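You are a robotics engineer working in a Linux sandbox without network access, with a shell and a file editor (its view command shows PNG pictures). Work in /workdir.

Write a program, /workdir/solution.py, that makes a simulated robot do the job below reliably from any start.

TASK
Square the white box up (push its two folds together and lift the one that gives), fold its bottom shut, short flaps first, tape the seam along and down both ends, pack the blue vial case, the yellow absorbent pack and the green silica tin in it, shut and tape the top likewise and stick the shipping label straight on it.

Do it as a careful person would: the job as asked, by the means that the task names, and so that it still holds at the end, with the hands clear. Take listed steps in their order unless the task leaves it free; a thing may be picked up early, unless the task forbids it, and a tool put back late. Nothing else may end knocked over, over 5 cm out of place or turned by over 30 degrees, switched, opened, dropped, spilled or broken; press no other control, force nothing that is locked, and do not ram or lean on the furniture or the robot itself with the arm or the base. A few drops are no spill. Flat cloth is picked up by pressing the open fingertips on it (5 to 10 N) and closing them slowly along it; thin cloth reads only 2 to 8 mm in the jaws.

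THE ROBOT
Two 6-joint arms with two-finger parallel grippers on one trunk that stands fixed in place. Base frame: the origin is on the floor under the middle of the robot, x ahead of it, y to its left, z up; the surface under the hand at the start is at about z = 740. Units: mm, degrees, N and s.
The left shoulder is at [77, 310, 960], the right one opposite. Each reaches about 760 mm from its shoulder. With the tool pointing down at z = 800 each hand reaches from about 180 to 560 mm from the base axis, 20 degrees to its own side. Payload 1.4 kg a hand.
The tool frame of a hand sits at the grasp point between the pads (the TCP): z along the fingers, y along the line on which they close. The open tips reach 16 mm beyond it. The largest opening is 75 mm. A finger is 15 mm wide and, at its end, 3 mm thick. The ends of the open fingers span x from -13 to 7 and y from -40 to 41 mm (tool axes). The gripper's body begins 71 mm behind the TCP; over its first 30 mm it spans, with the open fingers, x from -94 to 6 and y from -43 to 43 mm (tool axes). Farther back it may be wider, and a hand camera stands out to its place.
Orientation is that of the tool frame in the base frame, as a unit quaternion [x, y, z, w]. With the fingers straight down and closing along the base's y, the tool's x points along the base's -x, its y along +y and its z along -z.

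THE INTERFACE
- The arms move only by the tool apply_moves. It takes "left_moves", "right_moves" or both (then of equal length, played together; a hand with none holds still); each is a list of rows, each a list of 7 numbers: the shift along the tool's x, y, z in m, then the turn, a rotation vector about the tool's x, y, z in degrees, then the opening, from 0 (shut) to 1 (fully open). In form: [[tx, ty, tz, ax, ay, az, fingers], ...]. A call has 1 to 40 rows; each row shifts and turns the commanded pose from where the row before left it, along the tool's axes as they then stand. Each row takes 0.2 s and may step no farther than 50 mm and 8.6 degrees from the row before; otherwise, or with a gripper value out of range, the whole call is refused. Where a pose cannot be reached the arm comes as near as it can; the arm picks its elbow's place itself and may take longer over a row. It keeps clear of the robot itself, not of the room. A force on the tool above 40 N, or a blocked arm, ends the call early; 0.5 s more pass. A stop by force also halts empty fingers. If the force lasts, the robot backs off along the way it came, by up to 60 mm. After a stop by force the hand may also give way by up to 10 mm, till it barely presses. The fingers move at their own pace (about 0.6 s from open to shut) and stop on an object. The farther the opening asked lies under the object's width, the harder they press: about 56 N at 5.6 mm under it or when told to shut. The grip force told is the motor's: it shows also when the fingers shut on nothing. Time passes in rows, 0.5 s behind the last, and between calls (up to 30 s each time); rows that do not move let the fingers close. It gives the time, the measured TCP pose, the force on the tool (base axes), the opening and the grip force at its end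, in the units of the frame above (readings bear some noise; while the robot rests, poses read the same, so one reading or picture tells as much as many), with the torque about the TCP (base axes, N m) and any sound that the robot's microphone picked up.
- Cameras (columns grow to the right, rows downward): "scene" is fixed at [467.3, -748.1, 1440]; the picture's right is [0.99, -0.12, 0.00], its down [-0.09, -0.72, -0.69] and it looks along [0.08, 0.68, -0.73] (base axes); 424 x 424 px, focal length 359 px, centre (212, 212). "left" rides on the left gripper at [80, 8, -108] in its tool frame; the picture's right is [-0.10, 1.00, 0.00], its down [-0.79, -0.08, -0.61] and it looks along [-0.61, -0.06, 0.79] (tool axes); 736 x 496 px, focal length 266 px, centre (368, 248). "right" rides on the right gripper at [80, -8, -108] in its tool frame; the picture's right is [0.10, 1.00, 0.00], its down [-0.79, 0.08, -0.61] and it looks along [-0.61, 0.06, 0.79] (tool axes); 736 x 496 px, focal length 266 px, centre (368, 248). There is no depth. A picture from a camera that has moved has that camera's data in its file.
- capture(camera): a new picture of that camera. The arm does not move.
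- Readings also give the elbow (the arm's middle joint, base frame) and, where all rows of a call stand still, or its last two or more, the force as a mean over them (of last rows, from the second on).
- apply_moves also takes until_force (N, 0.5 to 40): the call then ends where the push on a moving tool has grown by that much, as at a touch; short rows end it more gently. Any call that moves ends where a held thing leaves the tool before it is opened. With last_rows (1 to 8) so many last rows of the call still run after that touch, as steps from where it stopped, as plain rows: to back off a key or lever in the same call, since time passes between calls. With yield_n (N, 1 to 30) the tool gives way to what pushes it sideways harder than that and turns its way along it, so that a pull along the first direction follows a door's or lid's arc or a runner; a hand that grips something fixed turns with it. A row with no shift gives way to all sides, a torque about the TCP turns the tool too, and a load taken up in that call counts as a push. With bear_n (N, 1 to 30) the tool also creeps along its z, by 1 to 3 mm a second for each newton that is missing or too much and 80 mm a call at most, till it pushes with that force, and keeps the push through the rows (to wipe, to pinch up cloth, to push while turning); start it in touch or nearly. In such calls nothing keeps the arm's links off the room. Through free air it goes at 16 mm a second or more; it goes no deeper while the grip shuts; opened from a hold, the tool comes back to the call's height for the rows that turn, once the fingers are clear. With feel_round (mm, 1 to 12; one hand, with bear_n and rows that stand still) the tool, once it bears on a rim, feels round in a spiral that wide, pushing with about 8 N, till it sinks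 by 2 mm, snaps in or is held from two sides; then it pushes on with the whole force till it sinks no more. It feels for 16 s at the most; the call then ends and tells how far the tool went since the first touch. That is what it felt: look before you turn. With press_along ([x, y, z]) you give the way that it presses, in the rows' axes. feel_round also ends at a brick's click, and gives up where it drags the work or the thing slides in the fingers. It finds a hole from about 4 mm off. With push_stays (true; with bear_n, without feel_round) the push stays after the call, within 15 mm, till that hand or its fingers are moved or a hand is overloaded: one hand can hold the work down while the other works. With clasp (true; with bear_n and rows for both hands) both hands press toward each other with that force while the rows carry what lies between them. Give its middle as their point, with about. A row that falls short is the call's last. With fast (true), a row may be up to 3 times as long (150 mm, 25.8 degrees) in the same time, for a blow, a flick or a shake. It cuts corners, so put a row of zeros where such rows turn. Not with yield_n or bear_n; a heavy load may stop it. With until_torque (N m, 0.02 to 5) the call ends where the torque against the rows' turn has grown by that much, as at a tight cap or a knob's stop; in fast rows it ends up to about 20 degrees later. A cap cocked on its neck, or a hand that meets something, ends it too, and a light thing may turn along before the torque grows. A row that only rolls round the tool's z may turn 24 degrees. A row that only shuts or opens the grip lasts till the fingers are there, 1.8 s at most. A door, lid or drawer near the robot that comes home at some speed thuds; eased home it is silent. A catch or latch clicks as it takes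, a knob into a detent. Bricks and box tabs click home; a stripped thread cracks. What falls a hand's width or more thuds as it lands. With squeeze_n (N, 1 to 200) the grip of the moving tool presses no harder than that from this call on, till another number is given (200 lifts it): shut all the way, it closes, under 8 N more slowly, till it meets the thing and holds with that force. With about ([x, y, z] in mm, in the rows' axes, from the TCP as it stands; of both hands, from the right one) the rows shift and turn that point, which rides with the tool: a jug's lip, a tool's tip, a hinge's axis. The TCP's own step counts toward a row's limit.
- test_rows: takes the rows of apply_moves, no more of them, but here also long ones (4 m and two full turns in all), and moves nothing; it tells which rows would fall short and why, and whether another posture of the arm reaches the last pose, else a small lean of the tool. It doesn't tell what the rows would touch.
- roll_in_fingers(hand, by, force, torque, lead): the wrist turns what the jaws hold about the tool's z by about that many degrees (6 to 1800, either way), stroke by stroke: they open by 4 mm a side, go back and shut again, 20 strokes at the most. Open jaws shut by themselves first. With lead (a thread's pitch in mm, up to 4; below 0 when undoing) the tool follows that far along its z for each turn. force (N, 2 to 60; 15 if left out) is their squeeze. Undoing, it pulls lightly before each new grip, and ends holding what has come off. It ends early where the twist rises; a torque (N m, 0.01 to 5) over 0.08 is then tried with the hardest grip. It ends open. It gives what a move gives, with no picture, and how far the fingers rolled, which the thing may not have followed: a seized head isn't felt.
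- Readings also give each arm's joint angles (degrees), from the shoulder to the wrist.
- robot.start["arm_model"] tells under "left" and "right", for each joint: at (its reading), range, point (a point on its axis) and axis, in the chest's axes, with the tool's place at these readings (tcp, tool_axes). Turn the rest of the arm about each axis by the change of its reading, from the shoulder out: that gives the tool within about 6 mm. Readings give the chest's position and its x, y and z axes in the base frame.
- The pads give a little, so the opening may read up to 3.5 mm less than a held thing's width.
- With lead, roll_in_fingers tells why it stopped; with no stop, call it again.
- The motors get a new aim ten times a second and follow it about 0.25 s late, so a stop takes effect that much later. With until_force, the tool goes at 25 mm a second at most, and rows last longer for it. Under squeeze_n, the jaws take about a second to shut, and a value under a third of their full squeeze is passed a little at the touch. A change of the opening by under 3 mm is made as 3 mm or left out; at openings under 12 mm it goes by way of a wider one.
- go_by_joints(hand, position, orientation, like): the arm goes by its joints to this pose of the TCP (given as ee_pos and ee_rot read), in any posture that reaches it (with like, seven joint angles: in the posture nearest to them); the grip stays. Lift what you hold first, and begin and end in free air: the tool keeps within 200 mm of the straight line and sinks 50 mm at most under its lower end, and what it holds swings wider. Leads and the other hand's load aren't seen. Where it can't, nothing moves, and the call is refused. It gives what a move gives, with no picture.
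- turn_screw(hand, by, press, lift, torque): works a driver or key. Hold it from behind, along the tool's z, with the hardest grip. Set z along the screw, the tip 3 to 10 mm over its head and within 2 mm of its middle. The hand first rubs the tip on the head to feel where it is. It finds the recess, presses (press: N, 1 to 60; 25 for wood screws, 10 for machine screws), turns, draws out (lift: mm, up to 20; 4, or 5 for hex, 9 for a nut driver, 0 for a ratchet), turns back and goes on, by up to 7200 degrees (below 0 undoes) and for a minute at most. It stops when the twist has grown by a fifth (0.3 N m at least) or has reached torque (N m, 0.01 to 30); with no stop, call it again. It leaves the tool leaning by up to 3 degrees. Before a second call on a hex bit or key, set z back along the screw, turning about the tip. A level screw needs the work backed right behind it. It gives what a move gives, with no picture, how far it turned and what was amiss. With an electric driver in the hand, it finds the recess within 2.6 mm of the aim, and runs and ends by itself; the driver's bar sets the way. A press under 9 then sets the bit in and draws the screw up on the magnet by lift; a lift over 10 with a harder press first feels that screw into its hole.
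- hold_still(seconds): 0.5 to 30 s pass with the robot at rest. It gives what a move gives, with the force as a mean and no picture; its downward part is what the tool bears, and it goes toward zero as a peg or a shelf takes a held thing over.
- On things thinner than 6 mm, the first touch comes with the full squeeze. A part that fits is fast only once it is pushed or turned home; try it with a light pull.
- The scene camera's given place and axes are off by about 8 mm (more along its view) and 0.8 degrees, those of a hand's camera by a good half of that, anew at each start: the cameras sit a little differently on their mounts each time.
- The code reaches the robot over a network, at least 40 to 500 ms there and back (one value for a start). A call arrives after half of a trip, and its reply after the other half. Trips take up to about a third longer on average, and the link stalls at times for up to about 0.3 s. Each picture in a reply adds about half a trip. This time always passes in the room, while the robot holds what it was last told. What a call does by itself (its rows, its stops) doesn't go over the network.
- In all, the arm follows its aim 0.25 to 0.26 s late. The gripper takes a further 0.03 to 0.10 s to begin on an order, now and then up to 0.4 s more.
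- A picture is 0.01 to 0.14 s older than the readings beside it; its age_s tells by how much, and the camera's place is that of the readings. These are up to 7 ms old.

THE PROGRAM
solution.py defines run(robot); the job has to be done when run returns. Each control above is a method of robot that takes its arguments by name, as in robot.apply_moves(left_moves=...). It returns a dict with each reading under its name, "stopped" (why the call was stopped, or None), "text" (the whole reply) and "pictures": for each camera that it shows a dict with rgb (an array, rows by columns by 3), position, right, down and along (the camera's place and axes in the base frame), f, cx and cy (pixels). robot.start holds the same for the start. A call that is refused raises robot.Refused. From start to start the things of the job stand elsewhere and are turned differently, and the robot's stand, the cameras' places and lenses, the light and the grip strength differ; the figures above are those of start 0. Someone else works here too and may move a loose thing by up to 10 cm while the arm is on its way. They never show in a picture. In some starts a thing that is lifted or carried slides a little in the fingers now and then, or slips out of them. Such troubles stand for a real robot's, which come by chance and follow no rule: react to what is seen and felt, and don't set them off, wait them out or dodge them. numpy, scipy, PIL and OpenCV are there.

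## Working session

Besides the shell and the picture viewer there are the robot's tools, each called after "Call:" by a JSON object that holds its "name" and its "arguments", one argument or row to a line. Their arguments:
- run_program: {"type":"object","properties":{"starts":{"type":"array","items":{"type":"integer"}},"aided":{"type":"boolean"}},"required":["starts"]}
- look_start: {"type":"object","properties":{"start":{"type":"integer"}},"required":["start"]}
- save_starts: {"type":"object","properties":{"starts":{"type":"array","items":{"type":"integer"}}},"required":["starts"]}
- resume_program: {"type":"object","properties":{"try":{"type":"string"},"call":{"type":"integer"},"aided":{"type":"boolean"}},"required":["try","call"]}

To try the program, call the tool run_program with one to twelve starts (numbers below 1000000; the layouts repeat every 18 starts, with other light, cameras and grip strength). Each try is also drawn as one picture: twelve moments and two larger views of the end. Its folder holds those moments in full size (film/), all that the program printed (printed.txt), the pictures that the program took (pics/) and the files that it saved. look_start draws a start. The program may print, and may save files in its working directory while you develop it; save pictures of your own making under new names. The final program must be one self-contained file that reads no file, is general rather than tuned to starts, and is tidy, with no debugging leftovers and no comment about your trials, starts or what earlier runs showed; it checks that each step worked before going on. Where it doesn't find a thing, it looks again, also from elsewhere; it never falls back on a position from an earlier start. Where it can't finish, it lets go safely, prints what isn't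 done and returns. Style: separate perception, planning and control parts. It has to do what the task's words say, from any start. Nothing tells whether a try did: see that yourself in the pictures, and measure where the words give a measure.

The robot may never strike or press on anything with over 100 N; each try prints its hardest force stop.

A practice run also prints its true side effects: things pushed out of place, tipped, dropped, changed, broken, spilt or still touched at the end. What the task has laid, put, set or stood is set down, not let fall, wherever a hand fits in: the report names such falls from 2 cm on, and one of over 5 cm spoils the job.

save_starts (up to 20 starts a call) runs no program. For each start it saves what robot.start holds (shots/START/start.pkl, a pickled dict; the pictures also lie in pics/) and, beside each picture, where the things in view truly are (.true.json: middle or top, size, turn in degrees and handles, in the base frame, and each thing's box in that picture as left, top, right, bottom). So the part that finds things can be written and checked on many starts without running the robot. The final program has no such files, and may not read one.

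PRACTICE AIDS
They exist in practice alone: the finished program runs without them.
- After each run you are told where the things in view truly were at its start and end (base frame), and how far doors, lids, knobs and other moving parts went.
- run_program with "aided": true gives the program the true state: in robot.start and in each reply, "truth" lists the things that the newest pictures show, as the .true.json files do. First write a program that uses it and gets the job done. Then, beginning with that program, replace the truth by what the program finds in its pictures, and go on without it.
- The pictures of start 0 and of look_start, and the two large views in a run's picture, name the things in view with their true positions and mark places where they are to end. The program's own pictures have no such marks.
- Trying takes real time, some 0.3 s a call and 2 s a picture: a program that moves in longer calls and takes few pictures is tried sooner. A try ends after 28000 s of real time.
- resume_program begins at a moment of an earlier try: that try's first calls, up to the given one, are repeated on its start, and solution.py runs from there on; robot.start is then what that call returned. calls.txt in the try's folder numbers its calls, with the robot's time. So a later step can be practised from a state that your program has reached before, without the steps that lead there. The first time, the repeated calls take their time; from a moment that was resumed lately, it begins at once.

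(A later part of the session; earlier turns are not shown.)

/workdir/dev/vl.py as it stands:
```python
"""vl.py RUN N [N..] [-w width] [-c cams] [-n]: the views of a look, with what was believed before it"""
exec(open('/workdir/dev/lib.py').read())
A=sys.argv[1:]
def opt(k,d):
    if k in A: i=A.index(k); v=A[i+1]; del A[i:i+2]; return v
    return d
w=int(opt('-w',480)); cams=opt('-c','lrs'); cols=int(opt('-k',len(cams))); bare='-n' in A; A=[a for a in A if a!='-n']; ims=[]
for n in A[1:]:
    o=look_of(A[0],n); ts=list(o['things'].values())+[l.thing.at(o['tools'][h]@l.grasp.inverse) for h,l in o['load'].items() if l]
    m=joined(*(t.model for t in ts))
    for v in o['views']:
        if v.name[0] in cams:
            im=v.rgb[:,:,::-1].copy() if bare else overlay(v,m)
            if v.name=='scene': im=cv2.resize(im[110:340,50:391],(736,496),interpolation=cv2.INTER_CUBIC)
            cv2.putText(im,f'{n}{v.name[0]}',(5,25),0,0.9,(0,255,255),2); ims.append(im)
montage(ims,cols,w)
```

```bash
cd /workdir && cat src/d_perception.py
```

```text
# ======================================================================================
# Perception
# ======================================================================================

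CAMERAS = (*HANDS, "scene")

# Hue, its half range, and the least and greatest saturation, after white balance.
TINTS = {"table": (31, 13, 0.17, 0.44), "orange": (27, 9, 0.48, 1), "yellow": (46, 9, 0.42, 1),
         "red": (2, 14, 0.36, 1), "green": (138, 25, 0.25, 1), "blue": (225, 20, 0.36, 1)}


class View:
    """A picture, with the frame of its camera (right, down, along) and the robot's place in it."""

    def __init__(self, name, picture, camera, robot, white):
        self.name, self.picture, self.rgb = name, picture, picture["rgb"]
        self.camera, self.white = camera, white
        self.focal, self.centre = picture["f"], vec(picture["cx"], picture["cy"]) - 0.5
        self.free = np.ones(self.rgb.shape[:2], np.uint8)
        for pixel, depth, radius in zip(*self.project(robot.centres), robot.radii) if robot else ():
            if depth > radius + 12 and np.abs(pixel).max() < 3000:
                size = (radius + 6) * self.focal / np.sqrt(depth ** 2 - radius ** 2) + 2
                cv2.circle(self.free, tuple(pixel.astype(int).tolist()), int(size), 0, -1)
        self.free[:3] = self.free[-3:] = self.free[:, :3] = self.free[:, -3:] = 0
        self._maps = {}

    def project(self, points, camera=None):
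        local = (camera or self.camera).inverse @ points
        return local[..., :2] / np.maximum(local[..., 2:], 1) * self.focal + self.centre, local[..., 2]

    def rays(self, pixels):
        """Directions in the camera's own axes."""
        pixels = np.atleast_2d(pixels)
        return unit(np.column_stack([(pixels - self.centre) / self.focal, np.ones(len(pixels))]))

    def read(self, image, pixels):
        limit = vec(image.shape[1] - 1, image.shape[0] - 1)
        index = np.clip(pixels + 0.5, 0, limit).astype(int)
        return image[index[..., 1], index[..., 0]]

    def unhidden(self, points, blocks):
        """Which points no block hides."""
        shown = np.ones(len(points), bool)
        reach = 1 - 3.0 / np.linalg.norm(points - self.camera.p, axis=1)
        for frame, half in blocks:
            start = frame.inverse @ self.camera.p
            step = frame.inverse @ points - start + 1e-9
            half = np.maximum(half - 1.0, 0.01)
            a, b = (-half - start) / step, (half - start) / step
            enter, leave = np.minimum(a, b).max(1), np.maximum(a, b).min(1)
            shown &= ~((enter < leave) & (enter < reach) & (leave > 0))
        return shown

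    def shows(self, points, blocks=()):
        pixels, depth = self.project(points)
        return (depth > 25) & (self.read(self.free, pixels) > 0) & self.unhidden(points, blocks)

    @cached_property
    def hsv(self):
        smooth = cv2.GaussianBlur((self.rgb / self.white).astype(np.float32), (0, 0), 0.8)
        hsv = cv2.cvtColor(smooth, cv2.COLOR_RGB2HSV)
        hsv[..., 2] /= np.percentile(hsv[..., 2], 97)
        return hsv

    @cached_property
    def tones(self):
        """The picture on a scale on which steps in the shade count nearly as much as lit ones."""
        return cv2.GaussianBlur(np.log(self.rgb.astype(np.float32) + 40), (0, 0), 0.7)

    def coloured(self, colour):
        if colour not in self._maps:
            hue, saturation, value = self.hsv.transpose(2, 0, 1)
            if colour in TINTS:
                middle, span, low, high = TINTS[colour]
                mask = (np.abs(wrap(hue - middle)) < span) & (saturation > low) & (saturation <= high) & (value > 0.1)
            else:
                mask = {"white": (saturation < 0.15) & (value > 0.68), "dark": value < 0.38,
                        "grey": (saturation < 0.17) & (value > 0.2)}[colour]
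            self._maps[colour] = mask & (self.free > 0)
        return self._maps[colour]

    def likeness(self, colour, blur):
        """1 on this colour, -1 on bare table, 0 where the picture tells nothing."""
        if (colour, blur) not in self._maps:
            image = self.coloured(colour).astype(np.float32) - self.coloured("table")
            self._maps[colour, blur] = cv2.GaussianBlur(image, (0, 0), blur)
        return self._maps[colour, blur]

    def edge_field(self, blur):
        """The edges of the picture, smeared out, as vectors at twice their direction."""
        if blur not in self._maps:
            dx, dy = (cv2.Sobel(self.tones, -1, *order) / 8 for order in ((1, 0), (0, 1)))
            field = np.dstack([(dy * dy - dx * dx).mean(2), -2 * (dx * dy).mean(2)])
            power = np.linalg.norm(field, axis=2)
            strongest = cv2.dilate(power, np.ones((5, 5), np.uint8))
            field *= (self.free / (strongest + 0.02 ** 2))[..., None]
            self._maps[blur] = cv2.GaussianBlur(field, (0, 0), blur) * np.hypot(1, 1.1 * blur)
        return self._maps[blur]

    def crossings(self, points, tangents, reach):
        """Looks across each edge of a model for the edge in the picture.

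        Gives where it is, the direction across it, and whether one was found.
        """
        pixels = self.project(points)[0]
        along = unit(self.project(points + tangents)[0] - pixels + 1e-9)
        across = along[:, ::-1] * (1, -1)
        steps = np.arange(-reach - 1, reach + 1.01, 0.5)
        profile = 0
        for beside in (-1.5, 0, 1.5):
            where = (pixels + along * beside)[:, None] + across[:, None] * steps[:, None]
            profile += cv2.remap(self.tones, where.astype(np.float32), None, cv2.INTER_LINEAR,
                                 borderMode=cv2.BORDER_REPLICATE) / 3
        slope = np.sqrt(((profile[:, 2:] - profile[:, :-2]) ** 2).mean(2))
        before, here, after = slope[:, :-2], slope[:, 1:-1], slope[:, 2:]
        worth = np.where((here >= before) & (here > after) & (here > 0.014),
                         np.sqrt(here) * np.exp(-(steps[2:-2] / reach) ** 2), 0)
        best = np.arange(len(points)), worth.argmax(1)
        fraction = (after - before)[best] / (2 * (2 * here - before - after)[best] + 1e-9)
        offset = steps[2:-2][best[1]] + 0.5 * np.clip(fraction, -1, 1)
        return pixels + across * offset[:, None], across, worth[best] > 0

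    @cached_property
    def features(self):
        sift = cv2.SIFT_create(1200, contrastThreshold=0.02)
        points, words = sift.detectAndCompute(cv2.cvtColor(self.rgb, cv2.COLOR_RGB2GRAY), self.free)
        if words is None:
            return np.zeros((0, 3)), np.zeros((0, 128))
        return self.rays(np.array([p.pt for p in points]) - 0.25), np.sqrt(words / words.sum(1, keepdims=True))


# --- fitting models to views ----------------------------------------------------------

def edge_match(view, points, tangents, blur):
    """How well the picture has an edge, running the same way, at each point."""
    pixels = view.project(points)[0]
    x, y = np.moveaxis(unit(view.project(points + tangents)[0] - pixels + 1e-9), -1, 0)
    field = view.read(view.edge_field(blur), pixels)
    return np.minimum(field[..., 0] * (x * x - y * y) + field[..., 1] * 2 * x * y, 1)


def skin_match(view, points, colours, blur):
    """How well the picture has the right colour at each point."""
    pixels, match = view.project(points)[0], np.zeros(points.shape[:-1])
    for colour in set(colours):
        match[..., colours == colour] = view.read(view.likeness(colour, blur), pixels[..., colours == colour, :])
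    return match


def agreement(model, views, blocks=(), blur=1):
    """A score by which to choose among models of the same thing."""
    blocks, total = [*model.blocks, *blocks], 0.0
    for view in views:
        edges, skin = view.shows(model.edges, blocks), view.shows(model.skin, blocks)
        total += (edge_match(view, model.edges[edges], model.tangents[edges], blur) - 0.2).sum()
        total += np.minimum(skin_match(view, model.skin[skin], model.colours[skin], blur), 0.2).sum()
    return total


def nudged(frame, values):
    return frame @ Frame((values[0], values[1], 0), rot_z(values[2]))


def search(form, guess, reach, turn, views, blocks=()):
    """The frame, shifted and turned in its own plane from a guess, in which a form suits the views best."""
    random, placed = np.random.default_rng(0), form.at(guess)
    blocks = [*placed.blocks, *blocks]
    seen = [(view, *(random.permutation(np.flatnonzero(view.unhidden(points, blocks)))[:most]
                     for points, most in ((placed.edges, 120), (placed.skin, 60)))) for view in views]

    def score(trials, blur):
        turns, total = np.array([rot_z(-angle) for angle in trials[:, 2]]) @ guess.R.T, np.zeros(len(trials))
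        places = (guess @ (trials * vec(1, 1, 0)))[:, None]
        for view, edges, skin in seen:
            total += edge_match(view, places + form.edges[edges] @ turns, form.tangents[edges] @ turns, blur).sum(1)
            total += skin_match(view, places + form.skin[skin] @ turns, form.colours[skin], blur).sum(1)
        return total

    limits = vec(reach, reach, turn)
    width = limits / 4
    trials = np.vstack([ZERO, random.uniform(-1, 1, (200 + 8 * int(reach + turn), 3)) * limits])
    for blur in (7, 4, 4, 2, 1):
        best = trials[np.argsort(-score(trials, blur))[:10]]
        trials = np.vstack([best, np.repeat(best, 16, 0) + random.normal(0, 1, (160, 3)) * width])
        width = width / 2
    return nudged(guess, best[0])


def edge_pairs(model, view, blocks, reach):
    """The edge points that the view shows and has an edge for, with that edge, and how many it shows."""
    shown = np.flatnonzero(view.shows(model.edges, [*model.blocks, *blocks]))
    if not len(shown):
        return shown, np.zeros((0, 2)), np.zeros((0, 2)), 0
    pixels, across, found = view.crossings(model.edges[shown], model.tangents[shown], reach)
    return shown[found], pixels[found], across[found], len(shown)


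def refine(build, spreads, views, blocks=()):
    """Fits the numbers that build a model, all nought at first, to the edges in the views."""
    values = np.zeros(len(spreads))
    for reach in (6, 4, 3):
        model = build(values)
        pairs = [(view, *edge_pairs(model, view, blocks, reach)[:3]) for view in views]
        slopes = np.dstack([build(values + step * 0.1).edges - model.edges for step in np.eye(len(values))]) * 10

        def misfit(change):
            edges = model.edges + slopes @ change
            return np.concatenate([((view.project(edges[index])[0] - pixels) * across).sum(1)
                                   for view, index, pixels, across in pairs])

        values = values + robust_step(misfit, values, spreads, reach / 2.5)
    return values


def robust_step(misfit, values, spreads, scale):
    """The change of the values that makes the misfits small, giving large ones little weight."""
    count, base = len(values), misfit(0 * values)
    slopes = np.column_stack([misfit(step * 0.01) - base for step in np.eye(count)]) * 100
    prior, change = 1 / np.asarray(spreads, float) ** 2, np.zeros(count)
    for _ in range(6):
        weights = 0.15 / (1 + ((base + slopes @ change) / scale) ** 2) ** 2
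        change = -np.linalg.solve(slopes.T * weights @ slopes + np.diag(prior),
                                  slopes.T @ (weights * base) + prior * values)
    return change


def is_seen(model, views, blocks=()):
    """Whether the views bear the model out, both by its edges and by its colours; None if they miss it."""
    blocks, misses, shown, likeness = [*model.blocks, *blocks], [], 0, []
    for view in views:
        index, pixels, across, count = edge_pairs(model, view, blocks, 4)
        misses += list(np.abs(((view.project(model.edges[index])[0] - pixels) * across).sum(1)))
        shown += count
        skin = view.shows(model.skin, blocks)
        likeness += list(skin_match(view, model.skin[skin], model.colours[skin], 1))
    if shown < 25:
        return None
    return bool((np.array(misses) < 2.5).sum() > 0.55 * shown and np.sum(likeness) > 0.3 * len(likeness))


def locate(form, guess, reach, turn, views, blocks=()):
    found = search(form, guess, reach, turn, views, blocks)
    if reach > 40 or turn > 30:
        found = search(form, found, 20, 15, views, blocks)
    return nudged(found, refine(lambda values: form.at(nudged(found, values)), (8, 8, 8), views, blocks))


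def fit_thing(guess, reach, turn, views, blocks):
    if guess.name == BOX:
        return fit_carton(guess, reach, turn, views, blocks)
    return guess.at(locate(guess.form, guess.place, reach, 1 if guess.name == TIN else turn, views, blocks))


def fit_carton(guess, reach, turn, views, blocks):
    """The box near a guess, with the lean of its walls and the angles of the flaps that are ajar."""
    def best(cartons):
        return max(cartons, key=lambda carton: agreement(carton.model, views, blocks))

    loose = not guess.bottom_shut and guess.flaps != SHUT
    leans = guess.lean + (vec(-24, -12, 0, 12, 24) if loose and guess.tip == 90 else vec(0))
    cartons = [replace(guess, lean=lean) for lean in leans]
    found = best(c.at(locate(c.form, c.place, reach, turn, views, blocks)) for c in cartons)
    ajar = np.isin(guess.flaps, (0, 90), invert=True)
    for flap in np.eye(4)[ajar]:
        found = best(replace(found, flaps=tuple(found.flaps + flap * change)) for change in range(-28, 29, 4))

    def build(values):
        return replace(found, place=nudged(found.place, values), lean=found.lean + values[3] * loose,
                       flaps=tuple(found.flaps + values[4:] * ajar))

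    return build(refine(lambda values: build(values).model, (6, 6, 4, 4, 4, 4, 4, 4), views, blocks))


def fit_held(thing, tool, views, blocks):
    """A thing in the fingers, which may have slid between them."""
    jaws = tool @ Frame(ZERO, rot_x(90))
    within = jaws.inverse @ thing.place
    form = thing.form.at(within)
    jaws = search(form, jaws, 14, 10, views, blocks)
    values = refine(lambda values: form.at(adjusted(jaws, values)), (5, 5, 2, 1.5, 1.5, 4), views, blocks)
    return thing.at(adjusted(jaws, values) @ within)


# --- calibration ----------------------------------------------------------------------

# How far an arm's joint readings and its camera's place and turn may be off, and how much
# further the camera may stray in any one posture.
ARM_SPREADS = vec(0.7, 0.6, 0.6, 1.5, 2, 2.5, 0.8, 0.8, 1.5, 0.3, 0.3, 0.3)
STRAY_SPREADS = vec(1.2, 1.2, 1.2, 0.18, 0.18, 0.18)


def adjusted(frame, values):
    return frame @ Frame(values[:3], rot(values[3:]))


def align_camera(views, model, spreads, blocks=()):
    """The true frame of the camera that took these views, from a model whose place is known."""
    given = views[0].camera

    def score(values):
        for view in views:
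            view.camera = adjusted(given, values)
        return sum(edge_match(view, model.edges, model.tangents, 2).sum() for view in views)

    values = max(np.random.default_rng(0).normal(0, 1.3, (600, 6)) * spreads, key=score)
    for reach in (6, 4, 3, 3):
        score(values)
        pairs = [(view, *edge_pairs(model, view, blocks, reach)[:3]) for view in views]

        def misfit(change):
            camera = adjusted(given, values + change)
            return 2 * np.concatenate([((view.project(model.edges[index], camera)[0] - pixels) * across).sum(1)
                                       for view, index, pixels, across in pairs])

        values = values + robust_step(misfit, values, spreads, reach)
    score(values)
    return views[0].camera


def mount_from_fingers(hand, views):
    """Where a hand's camera sits, from the open fingers, which alone stay put in its pictures."""
    blend = np.percentile([view.rgb for view in views], 70, axis=0).astype(np.uint8)
    view = View(hand, {**views[0].picture, "rgb": blend}, camera_mount(hand), None, views[0].white)
    return align_camera([view], fingers_model(), vec(3, 3, 5.5, 0.3, 0.3, 0.3))


def matched_rays(views):
    """Pairs of rays from two views to the same feature, with the numbers of the views."""
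    numbers, rays = [], []
    for (i, a), (j, b) in combinations(enumerate(view.features for view in views), 2):
        if min(len(a[0]), len(b[0])) > 2:
            distance = 2 - 2 * a[1] @ b[1].T
            nearest, rows = np.argpartition(distance, 1, axis=1), np.arange(len(distance))
            clear = distance[rows, nearest[:, 0]] < 0.6 * distance[rows, nearest[:, 1]]
            clear &= distance.argmin(0)[nearest[:, 0]] == rows
            numbers += [(i, j)] * clear.sum()
            rays.append(np.stack([a[0][clear], b[0][nearest[clear, 0]]], axis=1))
    every = len(numbers) // 3000 + 1
    return np.array(numbers)[::every], np.concatenate(rays)[::every]


class Calibration:
    """Finds the errors of the joint readings from the hands' views of the same features and things."""

    def __init__(self, views, readings, mounts):
        self.views, self.readings, self.mounts = views, readings, mounts
        self.numbers, self.rays = matched_rays(views)
        self.errors = np.zeros(24 + 6 * len(views))
        self.spreads = np.concatenate([ARM_SPREADS, ARM_SPREADS, np.tile(STRAY_SPREADS, len(views))])

    def result(self, hand, errors=None):
        """The offsets of the arm's joints and the mount of its camera."""
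        own = (self.errors if errors is None else errors)[12 * HANDS.index(hand):][:12]
        return own[:6], adjusted(self.mounts[hand], own[6:])

    def _cameras(self, errors):
        arms = {hand: self.result(hand, errors) for hand in HANDS}
        return [adjusted(tool_at(view.name, q + arms[view.name][0]) @ arms[view.name][1], stray)
                for view, q, stray in zip(self.views, self.readings, errors[24:].reshape(-1, 6))]

    def _ray_misfit(self, cameras):
        places, turns = np.array([c.p for c in cameras]), np.array([c.R for c in cameras])
        a, b = np.einsum("nkij,nkj->kni", turns[self.numbers], self.rays)
        base = unit(places[self.numbers[:, 0]] - places[self.numbers[:, 1]])
        size = np.sqrt((np.cross(a, base) ** 2 + np.cross(b, base) ** 2).sum(1))
        return (np.cross(a, b) * base).sum(1) / size * self.views[0].focal

    def _correct(self, change):
        self.errors = self.errors + change
        for view, camera in zip(self.views, self._cameras(self.errors)):
            view.camera = camera

    def fit_features(self):
        for scale in (30, 14, 6, 3):
            self._correct(robust_step(lambda change: self._ray_misfit(self._cameras(self.errors + change)) * 4 / scale,
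                                      self.errors, self.spreads, 4))

    def fit_things(self, things):
        """Adds the edges of things of known size, which fix the height; gives the things anew."""
        shifts, count = np.zeros(3 * len(things)), len(self.errors)

        def placed(values):
            return [thing.at(nudged(thing.place, v)) for thing, v in zip(things, values.reshape(-1, 3))]

        def model(values):
            return joined(*(thing.model for thing in placed(values)))

        for reach in (9, 6, 4, 3, 3):
            pairs = [edge_pairs(model(shifts), view, TRUNK, reach)[:3] for view in self.views]

            def misfit(change):
                cameras, edges = self._cameras(self.errors + change[:count]), model(shifts + change[count:]).edges
                return np.concatenate([3 * self._ray_misfit(cameras)] + [
                    1.5 * ((view.project(edges[index], camera)[0] - pixels) * across).sum(1)
                    for view, camera, (index, pixels, across) in zip(self.views, cameras, pairs)])

            change = robust_step(misfit, np.concatenate([self.errors, shifts]),
                                 np.concatenate([self.spreads, np.full(len(shifts), 20)]), reach)
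            self._correct(change[:count])
            shifts = shifts + change[count:]
        return placed(shifts)


def white_of(views):
    """The colour that a camera gives to the box, the brightest thing in the middle of the table."""
    grid = np.array(list(product(range(330, 640, 6), range(-300, 300, 6), [TABLE])))
    tints = []
    for view in views:
        shades = view.read(view.rgb, view.project(grid[view.shows(grid)])[0]).astype(float)
        if len(shades) > 300:
            bright = np.median(shades[shades[:, 2] >= np.percentile(shades[:, 2], 85)], axis=0)
            tints.append(bright / bright.mean())
    return np.median(tints, axis=0) if tints else np.ones(3)


# --- finding things on the table ------------------------------------------------------

GRID_X, GRID_Y = np.arange(220, 900, 5), np.arange(-760, 800, 5)
GRID = np.array(list(product(GRID_X, GRID_Y, [TABLE]))).reshape(len(GRID_X), len(GRID_Y), 3)
# By which colours, at what height and over what width a thing is first made out, and how far
# from there and from straight it is then sought.
CLUES = {FLAT: (["white"], 9, 250, 50, 45), CASE: (["blue"], 15, 60, 30, 90), PACK: (["yellow"], 12, 60, 30, 90),
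         TIN: (["green"], 15, 40, 30, 1), GUN: (["orange", "red"], 30, 110, 30, 180),
         FEEDER: (["dark"], 0, 100, 60, 45), LEAFLET: (["grey"], 0, 250, 130, 20),
         BOX: (["grey"], 0, 160, 70, 45)}


def colour_map(views, colours, height):
    """For each spot of the grid, the share of the views in which it has one of these colours."""
    points = GRID.reshape(-1, 3) + UP * height
    votes, seen = np.zeros(len(points)), np.zeros(len(points))
    for view in views:
        shown, pixels = view.shows(points, TRUNK), view.project(points)[0]
        votes += shown * sum(view.read(view.coloured(colour), pixels) for colour in colours)
        seen += shown
    return (votes / (seen + 0.3)).reshape(GRID.shape[:2])


class Bench:
    """What is known of the table and of the things on it."""

    def __init__(self):
        self.things = {}
        self.near, self.right, self.left = GRID_X[0], GRID_Y[0], GRID_Y[-1]

    @property
    def table(self):
        return block((self.near + 400, (self.left + self.right) / 2, TABLE - 50), (800, self.left - self.right, 100))

    def blocks(self, *without):
        """Everything that stands on the table, and the trunk."""
        return TRUNK + [b for name, thing in self.things.items() if name not in without for b in thing.model.blocks]

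    def put(self, thing):
        self.things[thing.name] = thing

    def inset(self, points):
        """How far points lie inside the table's edges."""
        x, y = points[..., 0], points[..., 1]
        return np.minimum(x - self.near, np.minimum(y - self.right, self.left - y))

    def measure_table(self, views):
        bare = colour_map(views, ["table"], 0) > 0.45
        rows, columns = np.flatnonzero(bare.sum(1) > 30), np.flatnonzero(bare.sum(0) > 12)
        if not len(rows) or not len(columns):
            raise Trouble("the table is not to be seen")
        self.near, self.right, self.left = GRID_X[rows[0]], GRID_Y[columns[0]], GRID_Y[columns[-1]]

    def spot(self, name, views):
        """Where on the table the thing's colours show best, if anywhere."""
        colours, height, width = CLUES[name][:3]
        within = self.inset(GRID) > 25 * (name in (FEEDER, LEAFLET, BOX))
        if name in (FLAT, BOX, LEAFLET):
            within &= (GRID[..., 0] > 700) if name == LEAFLET else (GRID[..., 0] < 640)
        share = cv2.GaussianBlur(colour_map(views, colours, height) * within, (0, 0), width / 15)
        return GRID.reshape(-1, 3)[share.argmax()] if share.max() > 0.2 else None

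    def find(self, name, views, others=()):
        """Looks for a thing as it is expected, then anywhere, also in the other states given.

        Tells whether it was found.
        """
        blocks, known = self.blocks(name), self.things.get(name)

        def guesses():
            if known:
                yield [known], 20, 8
                yield [known, *others], 70, 25
            spot = self.spot(name, views)
            if spot is not None:
                place = level(750 if name == LEAFLET else spot[0], spot[1], known.place.yaw if known else 0)
                yield [thing.at(place) for thing in (known or Thing(name, place), *others)], *CLUES[name][3:]

        for things, reach, turn in guesses():
            found = max((fit_thing(thing, reach, turn, views, blocks) for thing in things),
                        key=lambda thing: agreement(thing.model, views, blocks))
            if is_seen(found.model, views, blocks):
                self.put(found)
                return True
        return False

    def review(self, views, *without):
        """Finds anew the things that the views show to have left their places."""
        for name, thing in list(self.things.items()):
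            if name not in without and name in LOOSE and is_seen(thing.model, views, self.blocks(name)) is False:
                self.find(name, views)


class Eyes:
    """Takes pictures and knows where the cameras truly are."""

    def __init__(self, robot, arms):
        self.robot, self.arms = robot, arms
        self.mounts = {hand: camera_mount(hand) for hand in HANDS}
        self.white = {name: np.ones(3) for name in CAMERAS}
        self.scene = None

    def look(self, *names):
        robot = balls(*(arm_shape(hand, self.arms.joints(hand), self.arms.width(hand) / FULL_OPENING)
                        for hand in HANDS))
        views = []
        for name in names or CAMERAS:
            picture = self.robot.capture(camera=name)["pictures"][name]
            if name in HANDS:
                camera = self.arms.tool(name) @ self.mounts[name]
            else:
                camera = self.scene or Frame(picture["position"], axes(picture["along"], picture["right"]))
            views.append(View(name, picture, camera, robot, self.white[name]))
        return views

    def calibrate(self, views, readings, bench):
        """From the survey's views and the joint readings that go with those of the hands."""
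        of = {name: [view for view in views if view.name == name] for name in CAMERAS}
        self.white = {name: white_of(of[name]) for name in CAMERAS}
        for view in views:
            view.white = self.white[view.name]
        close = [view for view in views if view.name in HANDS]
        fit = Calibration(close, readings, {hand: mount_from_fingers(hand, of[hand]) for hand in HANDS})
        fit.fit_features()
        spots = {name: bench.spot(name, close) for name in (FLAT, *ITEM_SIZE)}
        rough = [fit_thing(Thing(name, level(*spot[:2], 0)), *CLUES[name][3:], close[::3], TRUNK)
                 for name, spot in spots.items() if spot is not None]
        if not rough:
            raise Trouble("neither the box nor what goes in it is to be seen")
        for thing in fit.fit_things(rough):
            bench.put(thing)
        self.mounts = {hand: fit.result(hand)[1] for hand in HANDS}
        self.arms.recalibrate({hand: fit.result(hand)[0] for hand in HANDS})
        bench.measure_table(close)
        for name in MODELS:
            if not bench.find(name, close):
                bench.things.pop(name, None)
        known = joined(*(thing.model for thing in bench.things.values()))
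        self.scene = align_camera(of["scene"], known, vec(6, 6, 10, 0.7, 0.7, 0.7), TRUNK)
```

```bash
cd /workdir && export OMP_NUM_THREADS=1 && tail -22 runs/070_start4/moves.txt | cut -c1-260; python dev/vl.py 070 163 170
```

```text
156 shift 8r | l at [407 10 884] off [1.4 -1.9 1.9] 0d ask [0 0 0] push [1 -1 -1] F [2 -2 -1] w 0.0 | r at [598 -192 884] off [-0.7 2.7 1.9] 0d ask [0 0 0] push [0 0 0] F [-7 1 -1] w 0.0
160 prepare 17r | r at [423 -167 1016] off [-2.2 3.4 0.8] 1d ask [0 0 0] push [0 -1 1] F [4 0 2] w 0.0 | l at [567 2 1022] off [1.5 -0.4 3.4] 1d ask [0 0 0] push [0 -1 0] F [-7 2 -2] w 0.0
164 prepare 1r | r at [421 -168 1016] off [-0.8 4.1 1.4] 0d ask [0 0 0] push [0 -1 1] F [2 1 0] w 0.0 | l at [564 1 1022] off [2. -0.4 0.8] 0d ask [0 0 0] push [1 -1 1] F [4 -1 0] w 0.0
165 fold_long 6r | l at [558 -5 972] off [0.1 -0.3 2.6] 0d ask [0 0 0] push [2 -3 -1] F [-3 2 0] w 0.0 | r at [432 -161 972] off [-2.1 2.8 2.7] 0d ask [0 0 0] push [1 1 -2] F [0 0 2] w 0.0
166 fold_long 29r | l at [503 -56 903] off [13.1 -2.1 16.4] 3d ask [0 0 0] push [-1 -3 -3] F [2 1 5] w 0.0 | r at [487 -109 903] off [-1.4 3. 7.2] 1d ask [0 0 0] push [2 3 -7] F [0 -3 8] w 0.0
167 fold_long 14r | l at [522 -38 998] off [1.7 -1.6 -0.9] 1d ask [0 0 0] push [-1 3 2] F [-2 0 -3] w 0.0 | r at [468 -127 998] off [0.5 2.4 -1.1] 1d ask [0 0 0] push [-1 -2 3] F [-1 0 -2] w 0.0
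171 prepare 20r | r at [458 -476 817] off [-1.7 4.6 2.3] 0d ask [0 0 0] push [1 0 -4] F [0 1 1] w 52.8 | l at [319 222 984] off [1.1 -3.5 3.5] 0d ask [0 0 0] push [2 -1 -5] F [2 -1 0] w 74.9
175 prepare 1r | r at [461 -475 817] off [-2.3 4.4 1.1] 0d ask [0 0 0] push [0 0 -3] F [-2 0 0] w 52.8 | l at [319 222 984] off [1.1 -3.5 3.5] 0d ask [0 0 0] push [2 -1 -5] F [2 0 1] w 74.9
176 prepare 1r | r at [461 -475 817] off [-2.3 4.4 1.1] 0d ask [0 0 0] push [0 0 -3] F [-2 1 1] w 52.8 | l at [319 222 984] off [1.1 -3.5 3.5] 0d ask [0 0 0] push [2 -1 -5] F [0 -1 0] w 74.9
180 prepare 1r | r at [462 -474 817] off [-1.6 3.4 1.3] 0d ask [0 0 0] push [0 0 -2] F [-4 1 1] w 52.8 | l at [319 222 984] off [1.1 -3.5 3.5] 0d ask [0 0 0] push [2 -1 -5] F [2 -1 1] w 74.9
181 pick_up 8r | r at [487 -470 747] off [-2.7 3.9 2.4] 1d ask [0 0 0] push [1 -1 -5] F [-4 2 1] w 52.8
182 pick_up 2r | r at [487 -470 747] off [-1.7 2.8 2.4] 0d ask [0 0 0] push [1 0 -5] F [0 0 2] w 21.8
183 pick_up 3r | r at [487 -470 772] off [-1.7 2.2 0.1] 0d ask [0 0 0] push [2 1 3] F [0 0 -6] w 21.8
184 move_thing 12r | r at [500 -516 772] off [-2.6 2.7 2.2] 1d ask [0 0 0] push [1 2 2] F [-4 3 -2] w 21.8
185 put_down 5r | r at [500 -516 747] off [-1. 3.7 5.1] 0d ask [0 0 0] push [1 2 -2] F [-3 1 0] w 21.8
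186 put_down 2r | r at [500 -516 747] off [-1.1 3.4 2.7] 0d ask [0 0 0] push [0 0 -3] F [1 0 1] w 52.8
187 put_down 7r | r at [488 -539 817] off [-1.8 4. 0.1] 1d ask [0 0 0] push [0 0 0] F [6 -4 -1] w 52.8
191 prepare 30r | r at [496 -515 819] off [-0.9 4.1 1.4] 0d ask [0 0 0] push [0 0 0] F [3 -2 -1] w 52.8 | l at [319 222 984] off [0.3 -3.4 2.7] 0d ask [0 0 0] push [2 -1 -4] F [0 0 0] w 74.9
195 prepare 1r | r at [491 -520 819] off [-1.4 3.7 -0.2] 1d ask [0 0 0] push [0 -1 1] F [3 -3 0] w 52.8 | l at [319 222 984] off [0.4 -2.9 2.7] 1d ask [0 0 0] push [2 -1 -4] F [1 0 0] w 74.9
196 pick_up 8r | r at [501 -503 747] off [-2. 1.9 3.1] 0d ask [0 0 0] push [1 1 -3] F [0 -1 1] w 52.8
197 pick_up 2r | r at [501 -503 747] off [-1.5 1. 0.7] 0d ask [0 0 0] push [0 1 0] F [-4 3 0] w 21.8
198 pick_up 6r | r at [501 -503 807] off [-1.4 2.6 -1.4] 1d ask [0 0 0] push [0 1 7] F [0 0 -5] w 21.8
```

View /workdir/v/a.png

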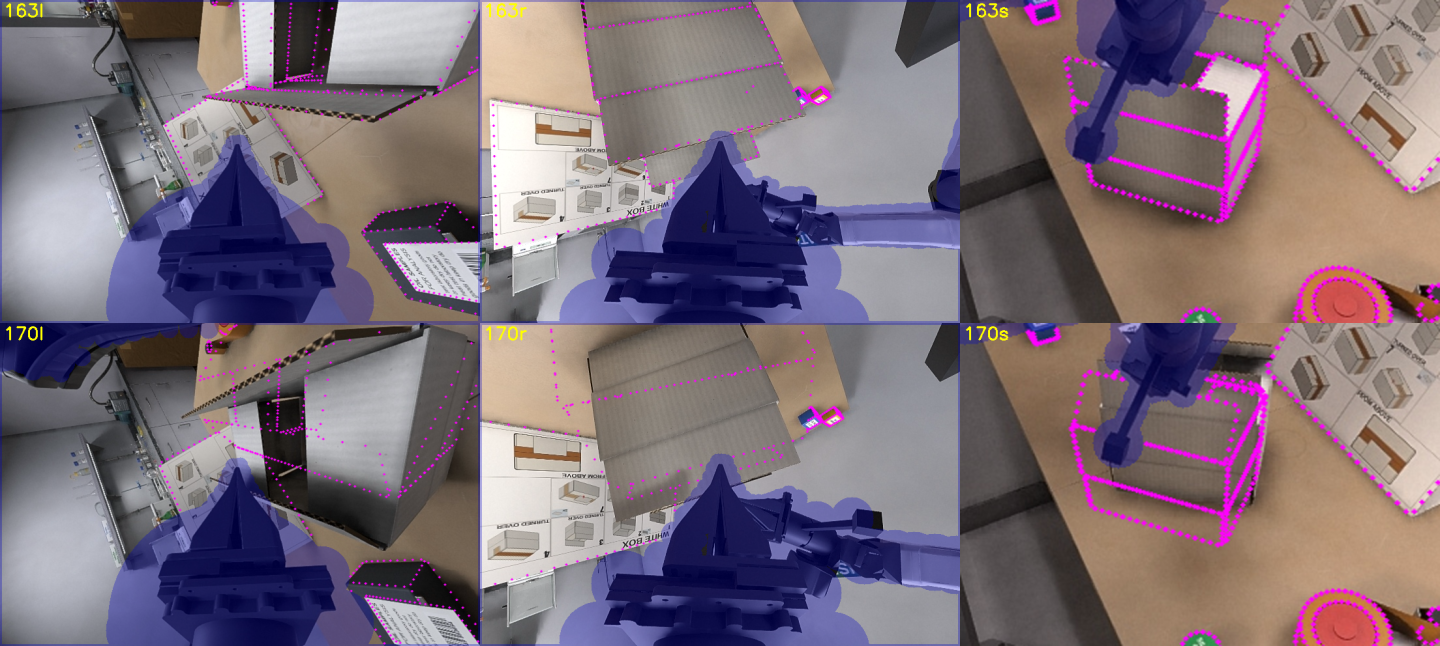

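```bash
cd /workdir && cat src/e_planning.py src/e_planning2.py src/b_shapes.py
```

```text
# ======================================================================================
# Planning
# ======================================================================================

FINGERTIP = vec(0, 0, 15)

# Where a tool is to be, how far its fingers are open (None: as they are), and the force with
# which it is to push at a point of its own.
Aim = namedtuple("Aim", "tool grip push at", defaults=(None, ZERO, FINGERTIP))

TRAVEL_GAP = 22.0
JOINT_STEP = 4.0


class Route:
    """Finds a way in joint space for one arm, round blocks and the other arm."""

    def __init__(self, hand, shape_at, blocks, other_arm, start, goal):
        self.hand, self.shape_at, self.blocks, self.other_arm = hand, shape_at, blocks, other_arm
        self.start, self.goal, self.gap = start, goal, TRAVEL_GAP
        self.ends = [(q, self.clearance(q)) for q in (start, goal)]
        self.margin = min(6.0, joint_margin(start), joint_margin(goal)) - 0.1

    def clearance(self, q):
        shape = self.shape_at(q)
        return min(gaps(shape, self.blocks).min(), gap_between(shape, self.other_arm) - 10)

    def is_free(self, q):
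        """Near its two ends the way may lie as close to things as the ends themselves do."""
        needed = min(self.gap, *(gap - 2 + self.gap / 60 * np.abs(q - end).max() for end, gap in self.ends))
        return joint_margin(q) >= self.margin and self.clearance(q) >= needed

    def is_open(self, a, b):
        return all(self.is_free(q) for q in joint_line(a, b, JOINT_STEP / 2)[::-1])

    def find(self):
        for self.gap, tries in ((TRAVEL_GAP, 300), (TRAVEL_GAP / 2, 1200)):
            way = [self.start, self.goal] if self.is_open(self.start, self.goal) else self._search(tries)
            if way:
                return way
        raise Trouble(f"the {self.hand} arm finds no free way")

    def _search(self, tries):
        random = np.random.default_rng(0)
        low, high = np.minimum(self.start, self.goal), np.maximum(self.start, self.goal)
        trees = [self._sprout(self.start), self._sprout(self.goal)]
        for attempt in range(tries):
            spread = 25 + attempt / 8
            target = np.clip(random.uniform(low - spread, high + spread), JOINT_LOW, JOINT_HIGH)
            one = self._grow(trees[attempt % 2], target, 8)
            two = self._grow(trees[1 - attempt % 2], one[-1], 200)
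            if np.allclose(one[-1], two[-1]):
                way = one + two[-2::-1]
                return self._shorten(way[::-1] if attempt % 2 else way)
        return None

    def _sprout(self, root):
        """A tree whose first branches lead the tool straight up, back and outward."""
        tool, tree = tool_at(self.hand, root), [[root]]
        ways_out = UP, -tool.R[:, 2], vec(0, SIDE[self.hand], 0)
        for direction in (*ways_out, *map(sum, combinations(ways_out, 2))):
            way = [root]
            for distance in range(10, 160, 10):
                q = joints_at(self.hand, tool.shifted(direction * distance))
                if np.abs(q - way[-1]).max() > 3 * JOINT_STEP or not self.is_free(q):
                    break
                way = way + [q]
                tree.append(way)
        return tree

    def _grow(self, tree, target, steps):
        """A tree is a list of ways from its root; the nearest one is led on toward the target."""
        way = min(tree, key=lambda w: np.linalg.norm(w[-1] - target))
        for q in joint_line(way[-1], target, JOINT_STEP * 0.75)[:steps]:
            if not self.is_free(q):
                break
            way = way + [q]
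            tree.append(way)
        return way

    def _shorten(self, way):
        short, at = [way[0]], 0
        while at < len(way) - 1:
            ahead = range(len(way) - 1, at + 1, -2)
            at = next((k for k in ahead if self.is_open(way[at], way[k])), at + 1)
            short.append(way[at])
        return short


def joint_line(a, b, step):
    return np.linspace(a, b, int(np.abs(b - a).max() / step) + 2)[1:]


def mirrored(hand, q):
    """A posture of the left arm, as this arm takes it."""
    side = SIDE[hand]
    return np.asarray(q, float) * vec(side, 1, 1, 1, side, side)


def leaning(toward, by, yaw=0.0):
    """The tool pointing down, turned by yaw, then leant so that it points toward a bearing."""
    return rot_z(toward) @ rot_y(-by) @ rot_z(yaw - toward) @ DOWN


# --- scripts, and how they are fitted to the table ------------------------------------

# The aims of the hands, the model of the thing that they work on, whether the fingers may touch
# it, the model of a thing that the first of the hands carries, and whether the pose is binding.
Pose = namedtuple("Pose", "aims worked touching carried binding")
Plan = namedtuple("Plan", "values place script worst in_the_way")
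# A shortfall is 0 where there is ample room and 10 where there is none left.
AMPLE, BEARABLE = 4.0, 7.5


class Script(dict):
    """Named runs of poses. A hand that has no aim in a pose stays where it is."""

    def add(self, name, worked=None, touching=True, carried=None, **aims):
        self.setdefault(name, []).append(Pose(aims, worked, touching, carried, True))

    def then(self, following):
        """Makes the place at which this script ends suit the one that is to follow."""
        self["then"] = [pose._replace(binding=False) for pose in following.poses[::2]]
        return self

    @property
    def poses(self):
        aims, poses = {}, []
        for pose in (pose for run in self.values() for pose in run):
            aims = {**pose.aims, **{hand: aim for hand, aim in aims.items() if hand not in pose.aims}}
            poses.append(pose._replace(aims=aims))
        return poses

    @property
    def sweep(self):
        """Balls for all that moves."""
        groups = []
        for pose in self.poses:
            groups += [arm_shape(hand, joints_at(hand, aim.tool), aim.grip) for hand, aim in pose.aims.items()]
            groups += [bulk(model) for model in (pose.worked, pose.carried) if model]
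        return balls(*groups)


class Recipe:
    """Writes a script for things from free values: ranges as (least, usual, most), choices as lists."""

    def __init__(self, write, free, station=None):
        self.write, self.free, self.station = write, free, station

    def __call__(self, *things, **values):
        usual = {name: free[0] if isinstance(free, list) else free[1] for name, free in self.free.items()}
        return self.write(*things, **{**usual, **values})

    def given(self, **values):
        """The same recipe with these values settled."""
        free = {name: free for name, free in self.free.items() if name not in values}
        return Recipe(partial(self.write, **values), free, self.station)

    def like(self, values):
        """The same recipe with these values as its usual ones."""
        free = {name: (free[0], values[name], free[2]) if isinstance(free, tuple) else free
                for name, free in self.free.items()}
        return Recipe(self.write, free, self.station)

    def here(self):
        return Recipe(self.write, self.free)


def recipe(station=None, **free):
    """A station holds the ranges of x, y and yaw within which the thing may be shifted first."""
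    return lambda write: Recipe(write, free, station)


def bulk(model):
    return balls((model.edges[::2], 2.0), (model.skin[::3], 2.0))


def shortfall(room, wanted):
    return 10 * np.maximum(1 - np.asarray(room) / wanted, 0)


class Planner:
    """Tunes a recipe till its poses are within reach and clear of what stands about."""

    def __init__(self, bench, thing, *also_handled):
        self.bench, self.thing, self.also_handled = bench, thing, also_handled
        handled = [one.name for one in (thing, *also_handled)]
        others = [other for other in bench.things.values() if other.name not in handled]
        groups = [TRUNK] + [other.model.blocks for other in others]
        self.names = np.array(["trunk"] + [other.name for other in others])
        self.blocks = [b for group in groups for b in group]
        self.firsts = np.cumsum([0] + [len(group) for group in groups[:-1]])
        self.already = self._crowding(thing.model)
        self._postures = {}

    def plan(self, recipe):
        """A plan for the thing where it stands if that will do, and round the items if that can be."""
        plan = self._plan_at(recipe, None)
        if plan.worst > AMPLE and recipe.station:
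            shifted = self._plan_at(recipe, recipe.station)
            if shifted.worst < plan.worst - 2 * (plan.worst < BEARABLE):
                plan = shifted
        if plan.worst > BEARABLE:
            raise Trouble(f"there is no room to work on the {self.thing.name}")
        return plan

    def _plan_at(self, recipe, station):
        plan = self._tune(recipe, station, ITEM_SIZE)
        if plan.worst < BEARABLE and plan.in_the_way:
            around = self._tune(recipe.like(plan.values), station, ())
            if around.worst < AMPLE:
                return around
        return plan

    def _tune(self, recipe, station, movable):
        ranges = {name: free for name, free in recipe.free.items() if isinstance(free, tuple)}
        choices = {name: free for name, free in recipe.free.items() if isinstance(free, list)}
        choices = [dict(zip(choices, chosen)) for chosen in product(*choices.values())]
        low, usual, high = np.array([*ranges.values(), *(station or ())], float).reshape(-1, 3).T
        scale, fixed = (high - low) / 4, ~np.isin(self.names, list(movable))
        low, high = (low - usual) / scale, (high - usual) / scale

        def weigh(steps, chosen):
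            numbers = usual + steps * scale
            values = {**dict(zip(ranges, numbers)), **chosen}
            place = level(*numbers[-3:]) if station else None
            script = recipe(self.thing.at(place or self.thing.place), *self.also_handled, **values)
            own, others = self.shortfalls(script)
            misfit = np.concatenate([own.ravel(), others[:, fixed].ravel()])
            in_the_way = self.names[~fixed & (others.max(0) > AMPLE)].tolist()
            return np.concatenate([misfit, 0.7 * steps]), Plan(values, place, script, misfit.max(), in_the_way)

        def best(starts, count):
            return sorted(starts, key=lambda start: np.linalg.norm(weigh(*start)[0]))[:count]

        def starts():
            yield from best([(0 * usual, chosen) for chosen in choices], 2)
            random = np.random.default_rng(0)
            yield from best([(0.8 * random.uniform(low, high), choices[k % len(choices)])
                             for k in range(5 * len(usual))], 2)

        plans = []
        for steps, chosen in starts():
            if len(usual):
                steps = descend(lambda steps: weigh(steps, chosen)[0], steps, low, high)
            plans.append(weigh(steps, chosen)[1])
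            if plans[-1].worst < AMPLE + 0.8 * (len(plans) - 1) or recipe.station and not station:
                break
        return min(plans, key=lambda plan: plan.worst)

    def _nearness(self, shape, wanted):
        return shortfall(np.minimum.reduceat(gaps(shape, self.blocks), self.firsts), wanted)

    def _crowding(self, model):
        """How far a thing comes too near to each of the others and, last, to the table's edge."""
        low = model.edges[model.edges[:, 2] < TABLE + 14]
        return np.append(self._nearness(bulk(model), 22), shortfall(self.bench.inset(low).min(initial=99) + 35, 35))

    def _posture(self, hand, aim):
        """The arm's shape, whole and in two parts, and its shortfalls that the work has no part in."""
        key = hand, aim.grip, aim.tool.p.tobytes(), aim.tool.R.tobytes()
        if key not in self._postures:
            q = joints_at(hand, aim.tool)
            shape = arm_shape(hand, q, aim.grip)
            fingers, rest = (Balls(*(part[(shape.radii == 0) == kind] for part in shape)) for kind in (True, False))
            own = shortfall((joint_margin(q), gaps(rest, [self.bench.table])[0]), (12, 14))
            if len(self._postures) > 1000:
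                self._postures.clear()
            self._postures[key] = shape, fingers, rest, own, self._nearness(shape, 20)
        return self._postures[key]

    def shortfalls(self, script):
        """For each pose: those of the hands at their work, and those toward each other thing."""
        own, others = [], []
        for pose in script.poses:
            mine, near, shapes = np.zeros(11), np.zeros((4, len(self.names))), []
            for k, (hand, aim) in enumerate(pose.aims.items()):
                shape, fingers, rest, mine[4 * k:4 * k + 2], near[k] = self._posture(hand, aim)
                shapes.append(shape)
                if pose.worked:
                    mine[4 * k + 2] = shortfall(gaps(rest, pose.worked.blocks).min(), 10)
                    mine[4 * k + 3] = shortfall(gaps(fingers, pose.worked.blocks).min() + 11 * pose.touching, 8)
            if len(shapes) == 2:
                mine[8] = shortfall(gap_between(*shapes), 30)
            if pose.carried:
                near[2] = self._nearness(bulk(pose.carried), 16)
                if len(shapes) == 2:
                    mine[9] = shortfall(gaps(shapes[1], pose.carried.blocks).min(), 14)
            if pose.worked:
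                *near[3], mine[10] = np.maximum(self._crowding(pose.worked) - self.already, 0)
            own.append(mine if pose.binding else AMPLE * mine / (mine + 8))
            others.append(near if pose.binding else AMPLE * near / (near + 8))
        return np.array(own), np.vstack(others)

    def free_spot(self, hand, sweep):
        """A place for the thing within easy reach, well away from all else and from a sweep."""
        spots = GRID[::3, ::3].reshape(-1, 3)
        reach = np.linalg.norm((spots - arm_base(hand))[:, :2], axis=1)
        spots = spots[(reach > 260) & (reach < 500) & (self.bench.inset(spots) > 45)]
        reach = np.linalg.norm((spots - arm_base(hand))[:, :2], axis=1)
        low = sweep.centres[:, 2] - sweep.radii < TABLE + 60
        swept = (cdist(spots[:, :2], sweep.centres[low, :2]) - sweep.radii[low]).min(1, initial=999)
        beside = np.array([gaps(balls((spot + UP * 25, 0)), self.blocks).min() for spot in spots])
        worth = (np.minimum(swept, 110) + np.minimum(beside, 100) + 0.25 * np.minimum(SIDE[hand] * spots[:, 1], 450)
                 - 0.05 * np.linalg.norm(spots - self.thing.place.p, axis=1) - 0.6 * np.maximum(reach - 410, 0))
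        size = ITEM_SIZE[self.thing.name][0] / 2
        worth[(swept < size + 20) | (beside < size + 20)] = -np.inf
        if np.isinf(worth.max(initial=-np.inf)):
            raise Trouble(f"there is no free place for the {self.thing.name}")
        return spots[worth.argmax()]


def descend(misfit, values, low, high):
    """The values between bounds, sought from the ones given, that make the sum of squared misfits small."""
    now = misfit(values)
    for _ in range(10):
        if np.abs(now).max() < 1.5:
            break
        slopes = np.column_stack([misfit(values + step * 0.05) - now for step in np.eye(len(values))]) / 0.05
        pull = -slopes.T @ now
        slopes[:, ((values <= low) & (pull < 0)) | ((values >= high) & (pull > 0))] = 0
        trials = [np.clip(values - np.linalg.solve(slopes.T @ slopes + damping * np.eye(len(values)), slopes.T @ now),
                          low, high) for damping in (0.3, 5, 60, 800)]
        after, best = min(((misfit(trial), trial) for trial in trials), key=lambda pair: pair[0] @ pair[0])
        gain = now @ now - after @ after
        if gain > 0:
            values, now = best, after
        if gain < 1 + 0.03 * now @ now:
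            break
    return values


# ======================================================================================
# Models of the robot and the things
# ======================================================================================

Block = namedtuple("Block", "frame half")
Balls = namedtuple("Balls", "centres radii")


def block(centre, size, R=EYE):
    return Block(Frame(centre, R), np.asarray(size, float) / 2)


def balls(*groups):
    """Joins groups of centres, each with one radius or with its own radii."""
    groups = [(np.atleast_2d(centres), radius) for centres, radius in groups]
    return Balls(np.vstack([c for c, _ in groups]),
                 np.concatenate([np.zeros(len(c)) + radius for c, radius in groups]))


def carried(frame, shape):
    return Balls(frame @ shape.centres, shape.radii)


def gaps(shape, blocks):
    """The distance from the nearest ball of the shape to each block."""
    places, halves = np.array([(b.frame.p, b.half) for b in blocks]).transpose(1, 0, 2)[..., None]
    local = np.array([b.frame.R.T for b in blocks]) @ (shape.centres.T.copy() - places)
    beyond = np.abs(local) - halves
    distance = np.sqrt((np.maximum(beyond, 0) ** 2).sum(1)) + np.minimum(beyond.max(1), 0)
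    return (distance - shape.radii).min(1)


def gap_between(a, b):
    def facing(shape, other):
        beyond = shape.centres - np.clip(shape.centres, other.centres.min(0), other.centres.max(0))
        distance = np.linalg.norm(beyond, axis=1)
        return distance < max(distance.min() + 1, 140)

    i, j = facing(a, b), facing(b, a)
    return (cdist(a.centres[i], b.centres[j]) - a.radii[i, None] - b.radii[j]).min()


def finger_points():
    """Points on the skin of one finger of a shut gripper, in the tool's axes."""
    sections = ((16, -12, 3), (-19, -33, 10), (-45, -55, 19), (-68, -94, 27))
    points = []
    for lower, upper in zip(sections, sections[1:]):
        for z, fin, thickness in np.linspace(lower, upper, 3, endpoint=upper is sections[-1]):
            points += [line((fin, y, z), (6, y, z), 16) for y in (0, thickness)]
    return np.vstack(points)


FINGER = finger_points()
PALM = np.array(list(product(np.linspace(-88, 0, 7), np.linspace(-39, 39, 6), (-77, -95))))
ARM_LINKS = {1: balls((line((0, 0, 60), (0, 0, 264), 35), 48)),
             2: balls((line((-60, 0, 30), (-60, 0, 245), 25), 36)),
             3: balls((line((0, -20, 0), (0, 20, 0), 20), 38), (line(ZERO, (0, 0, 74), 25), 36)),
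             4: balls((line((-45, 0, 0), (20, 0, 0), 20), 36))}
TRUNK = [block((20, 0, 840), (300, 900, 110)), block((20, 0, 1100), (90, 90, 500))]
TABLE_TOP = block((900, 0, TABLE - 50), (1280, 2000, 100))


@lru_cache(maxsize=64)
def hand_shape(hand, grip):
    """Balls that fill the gripper and its camera, in the tool's axes."""
    finger = FINGER + vec(0, grip * FULL_OPENING / 2, 0)
    camera = camera_mount(hand).p
    return balls((finger, 0), (finger * vec(1, -1, 1), 0), (PALM, 7),
                 (line((-10, 0, -112), camera, 10), 6), (camera + vec(2, 0, -2), 17),
                 (line((-44, 0, -125), (-44, 0, -166), 14), 35))


def arm_shape(hand, q, grip):
    frames = chain(hand, q)
    links = [carried(frames[k], shape) for k, shape in ARM_LINKS.items()]
    return balls(carried(frames[-1], hand_shape(hand, grip)), *links)
```

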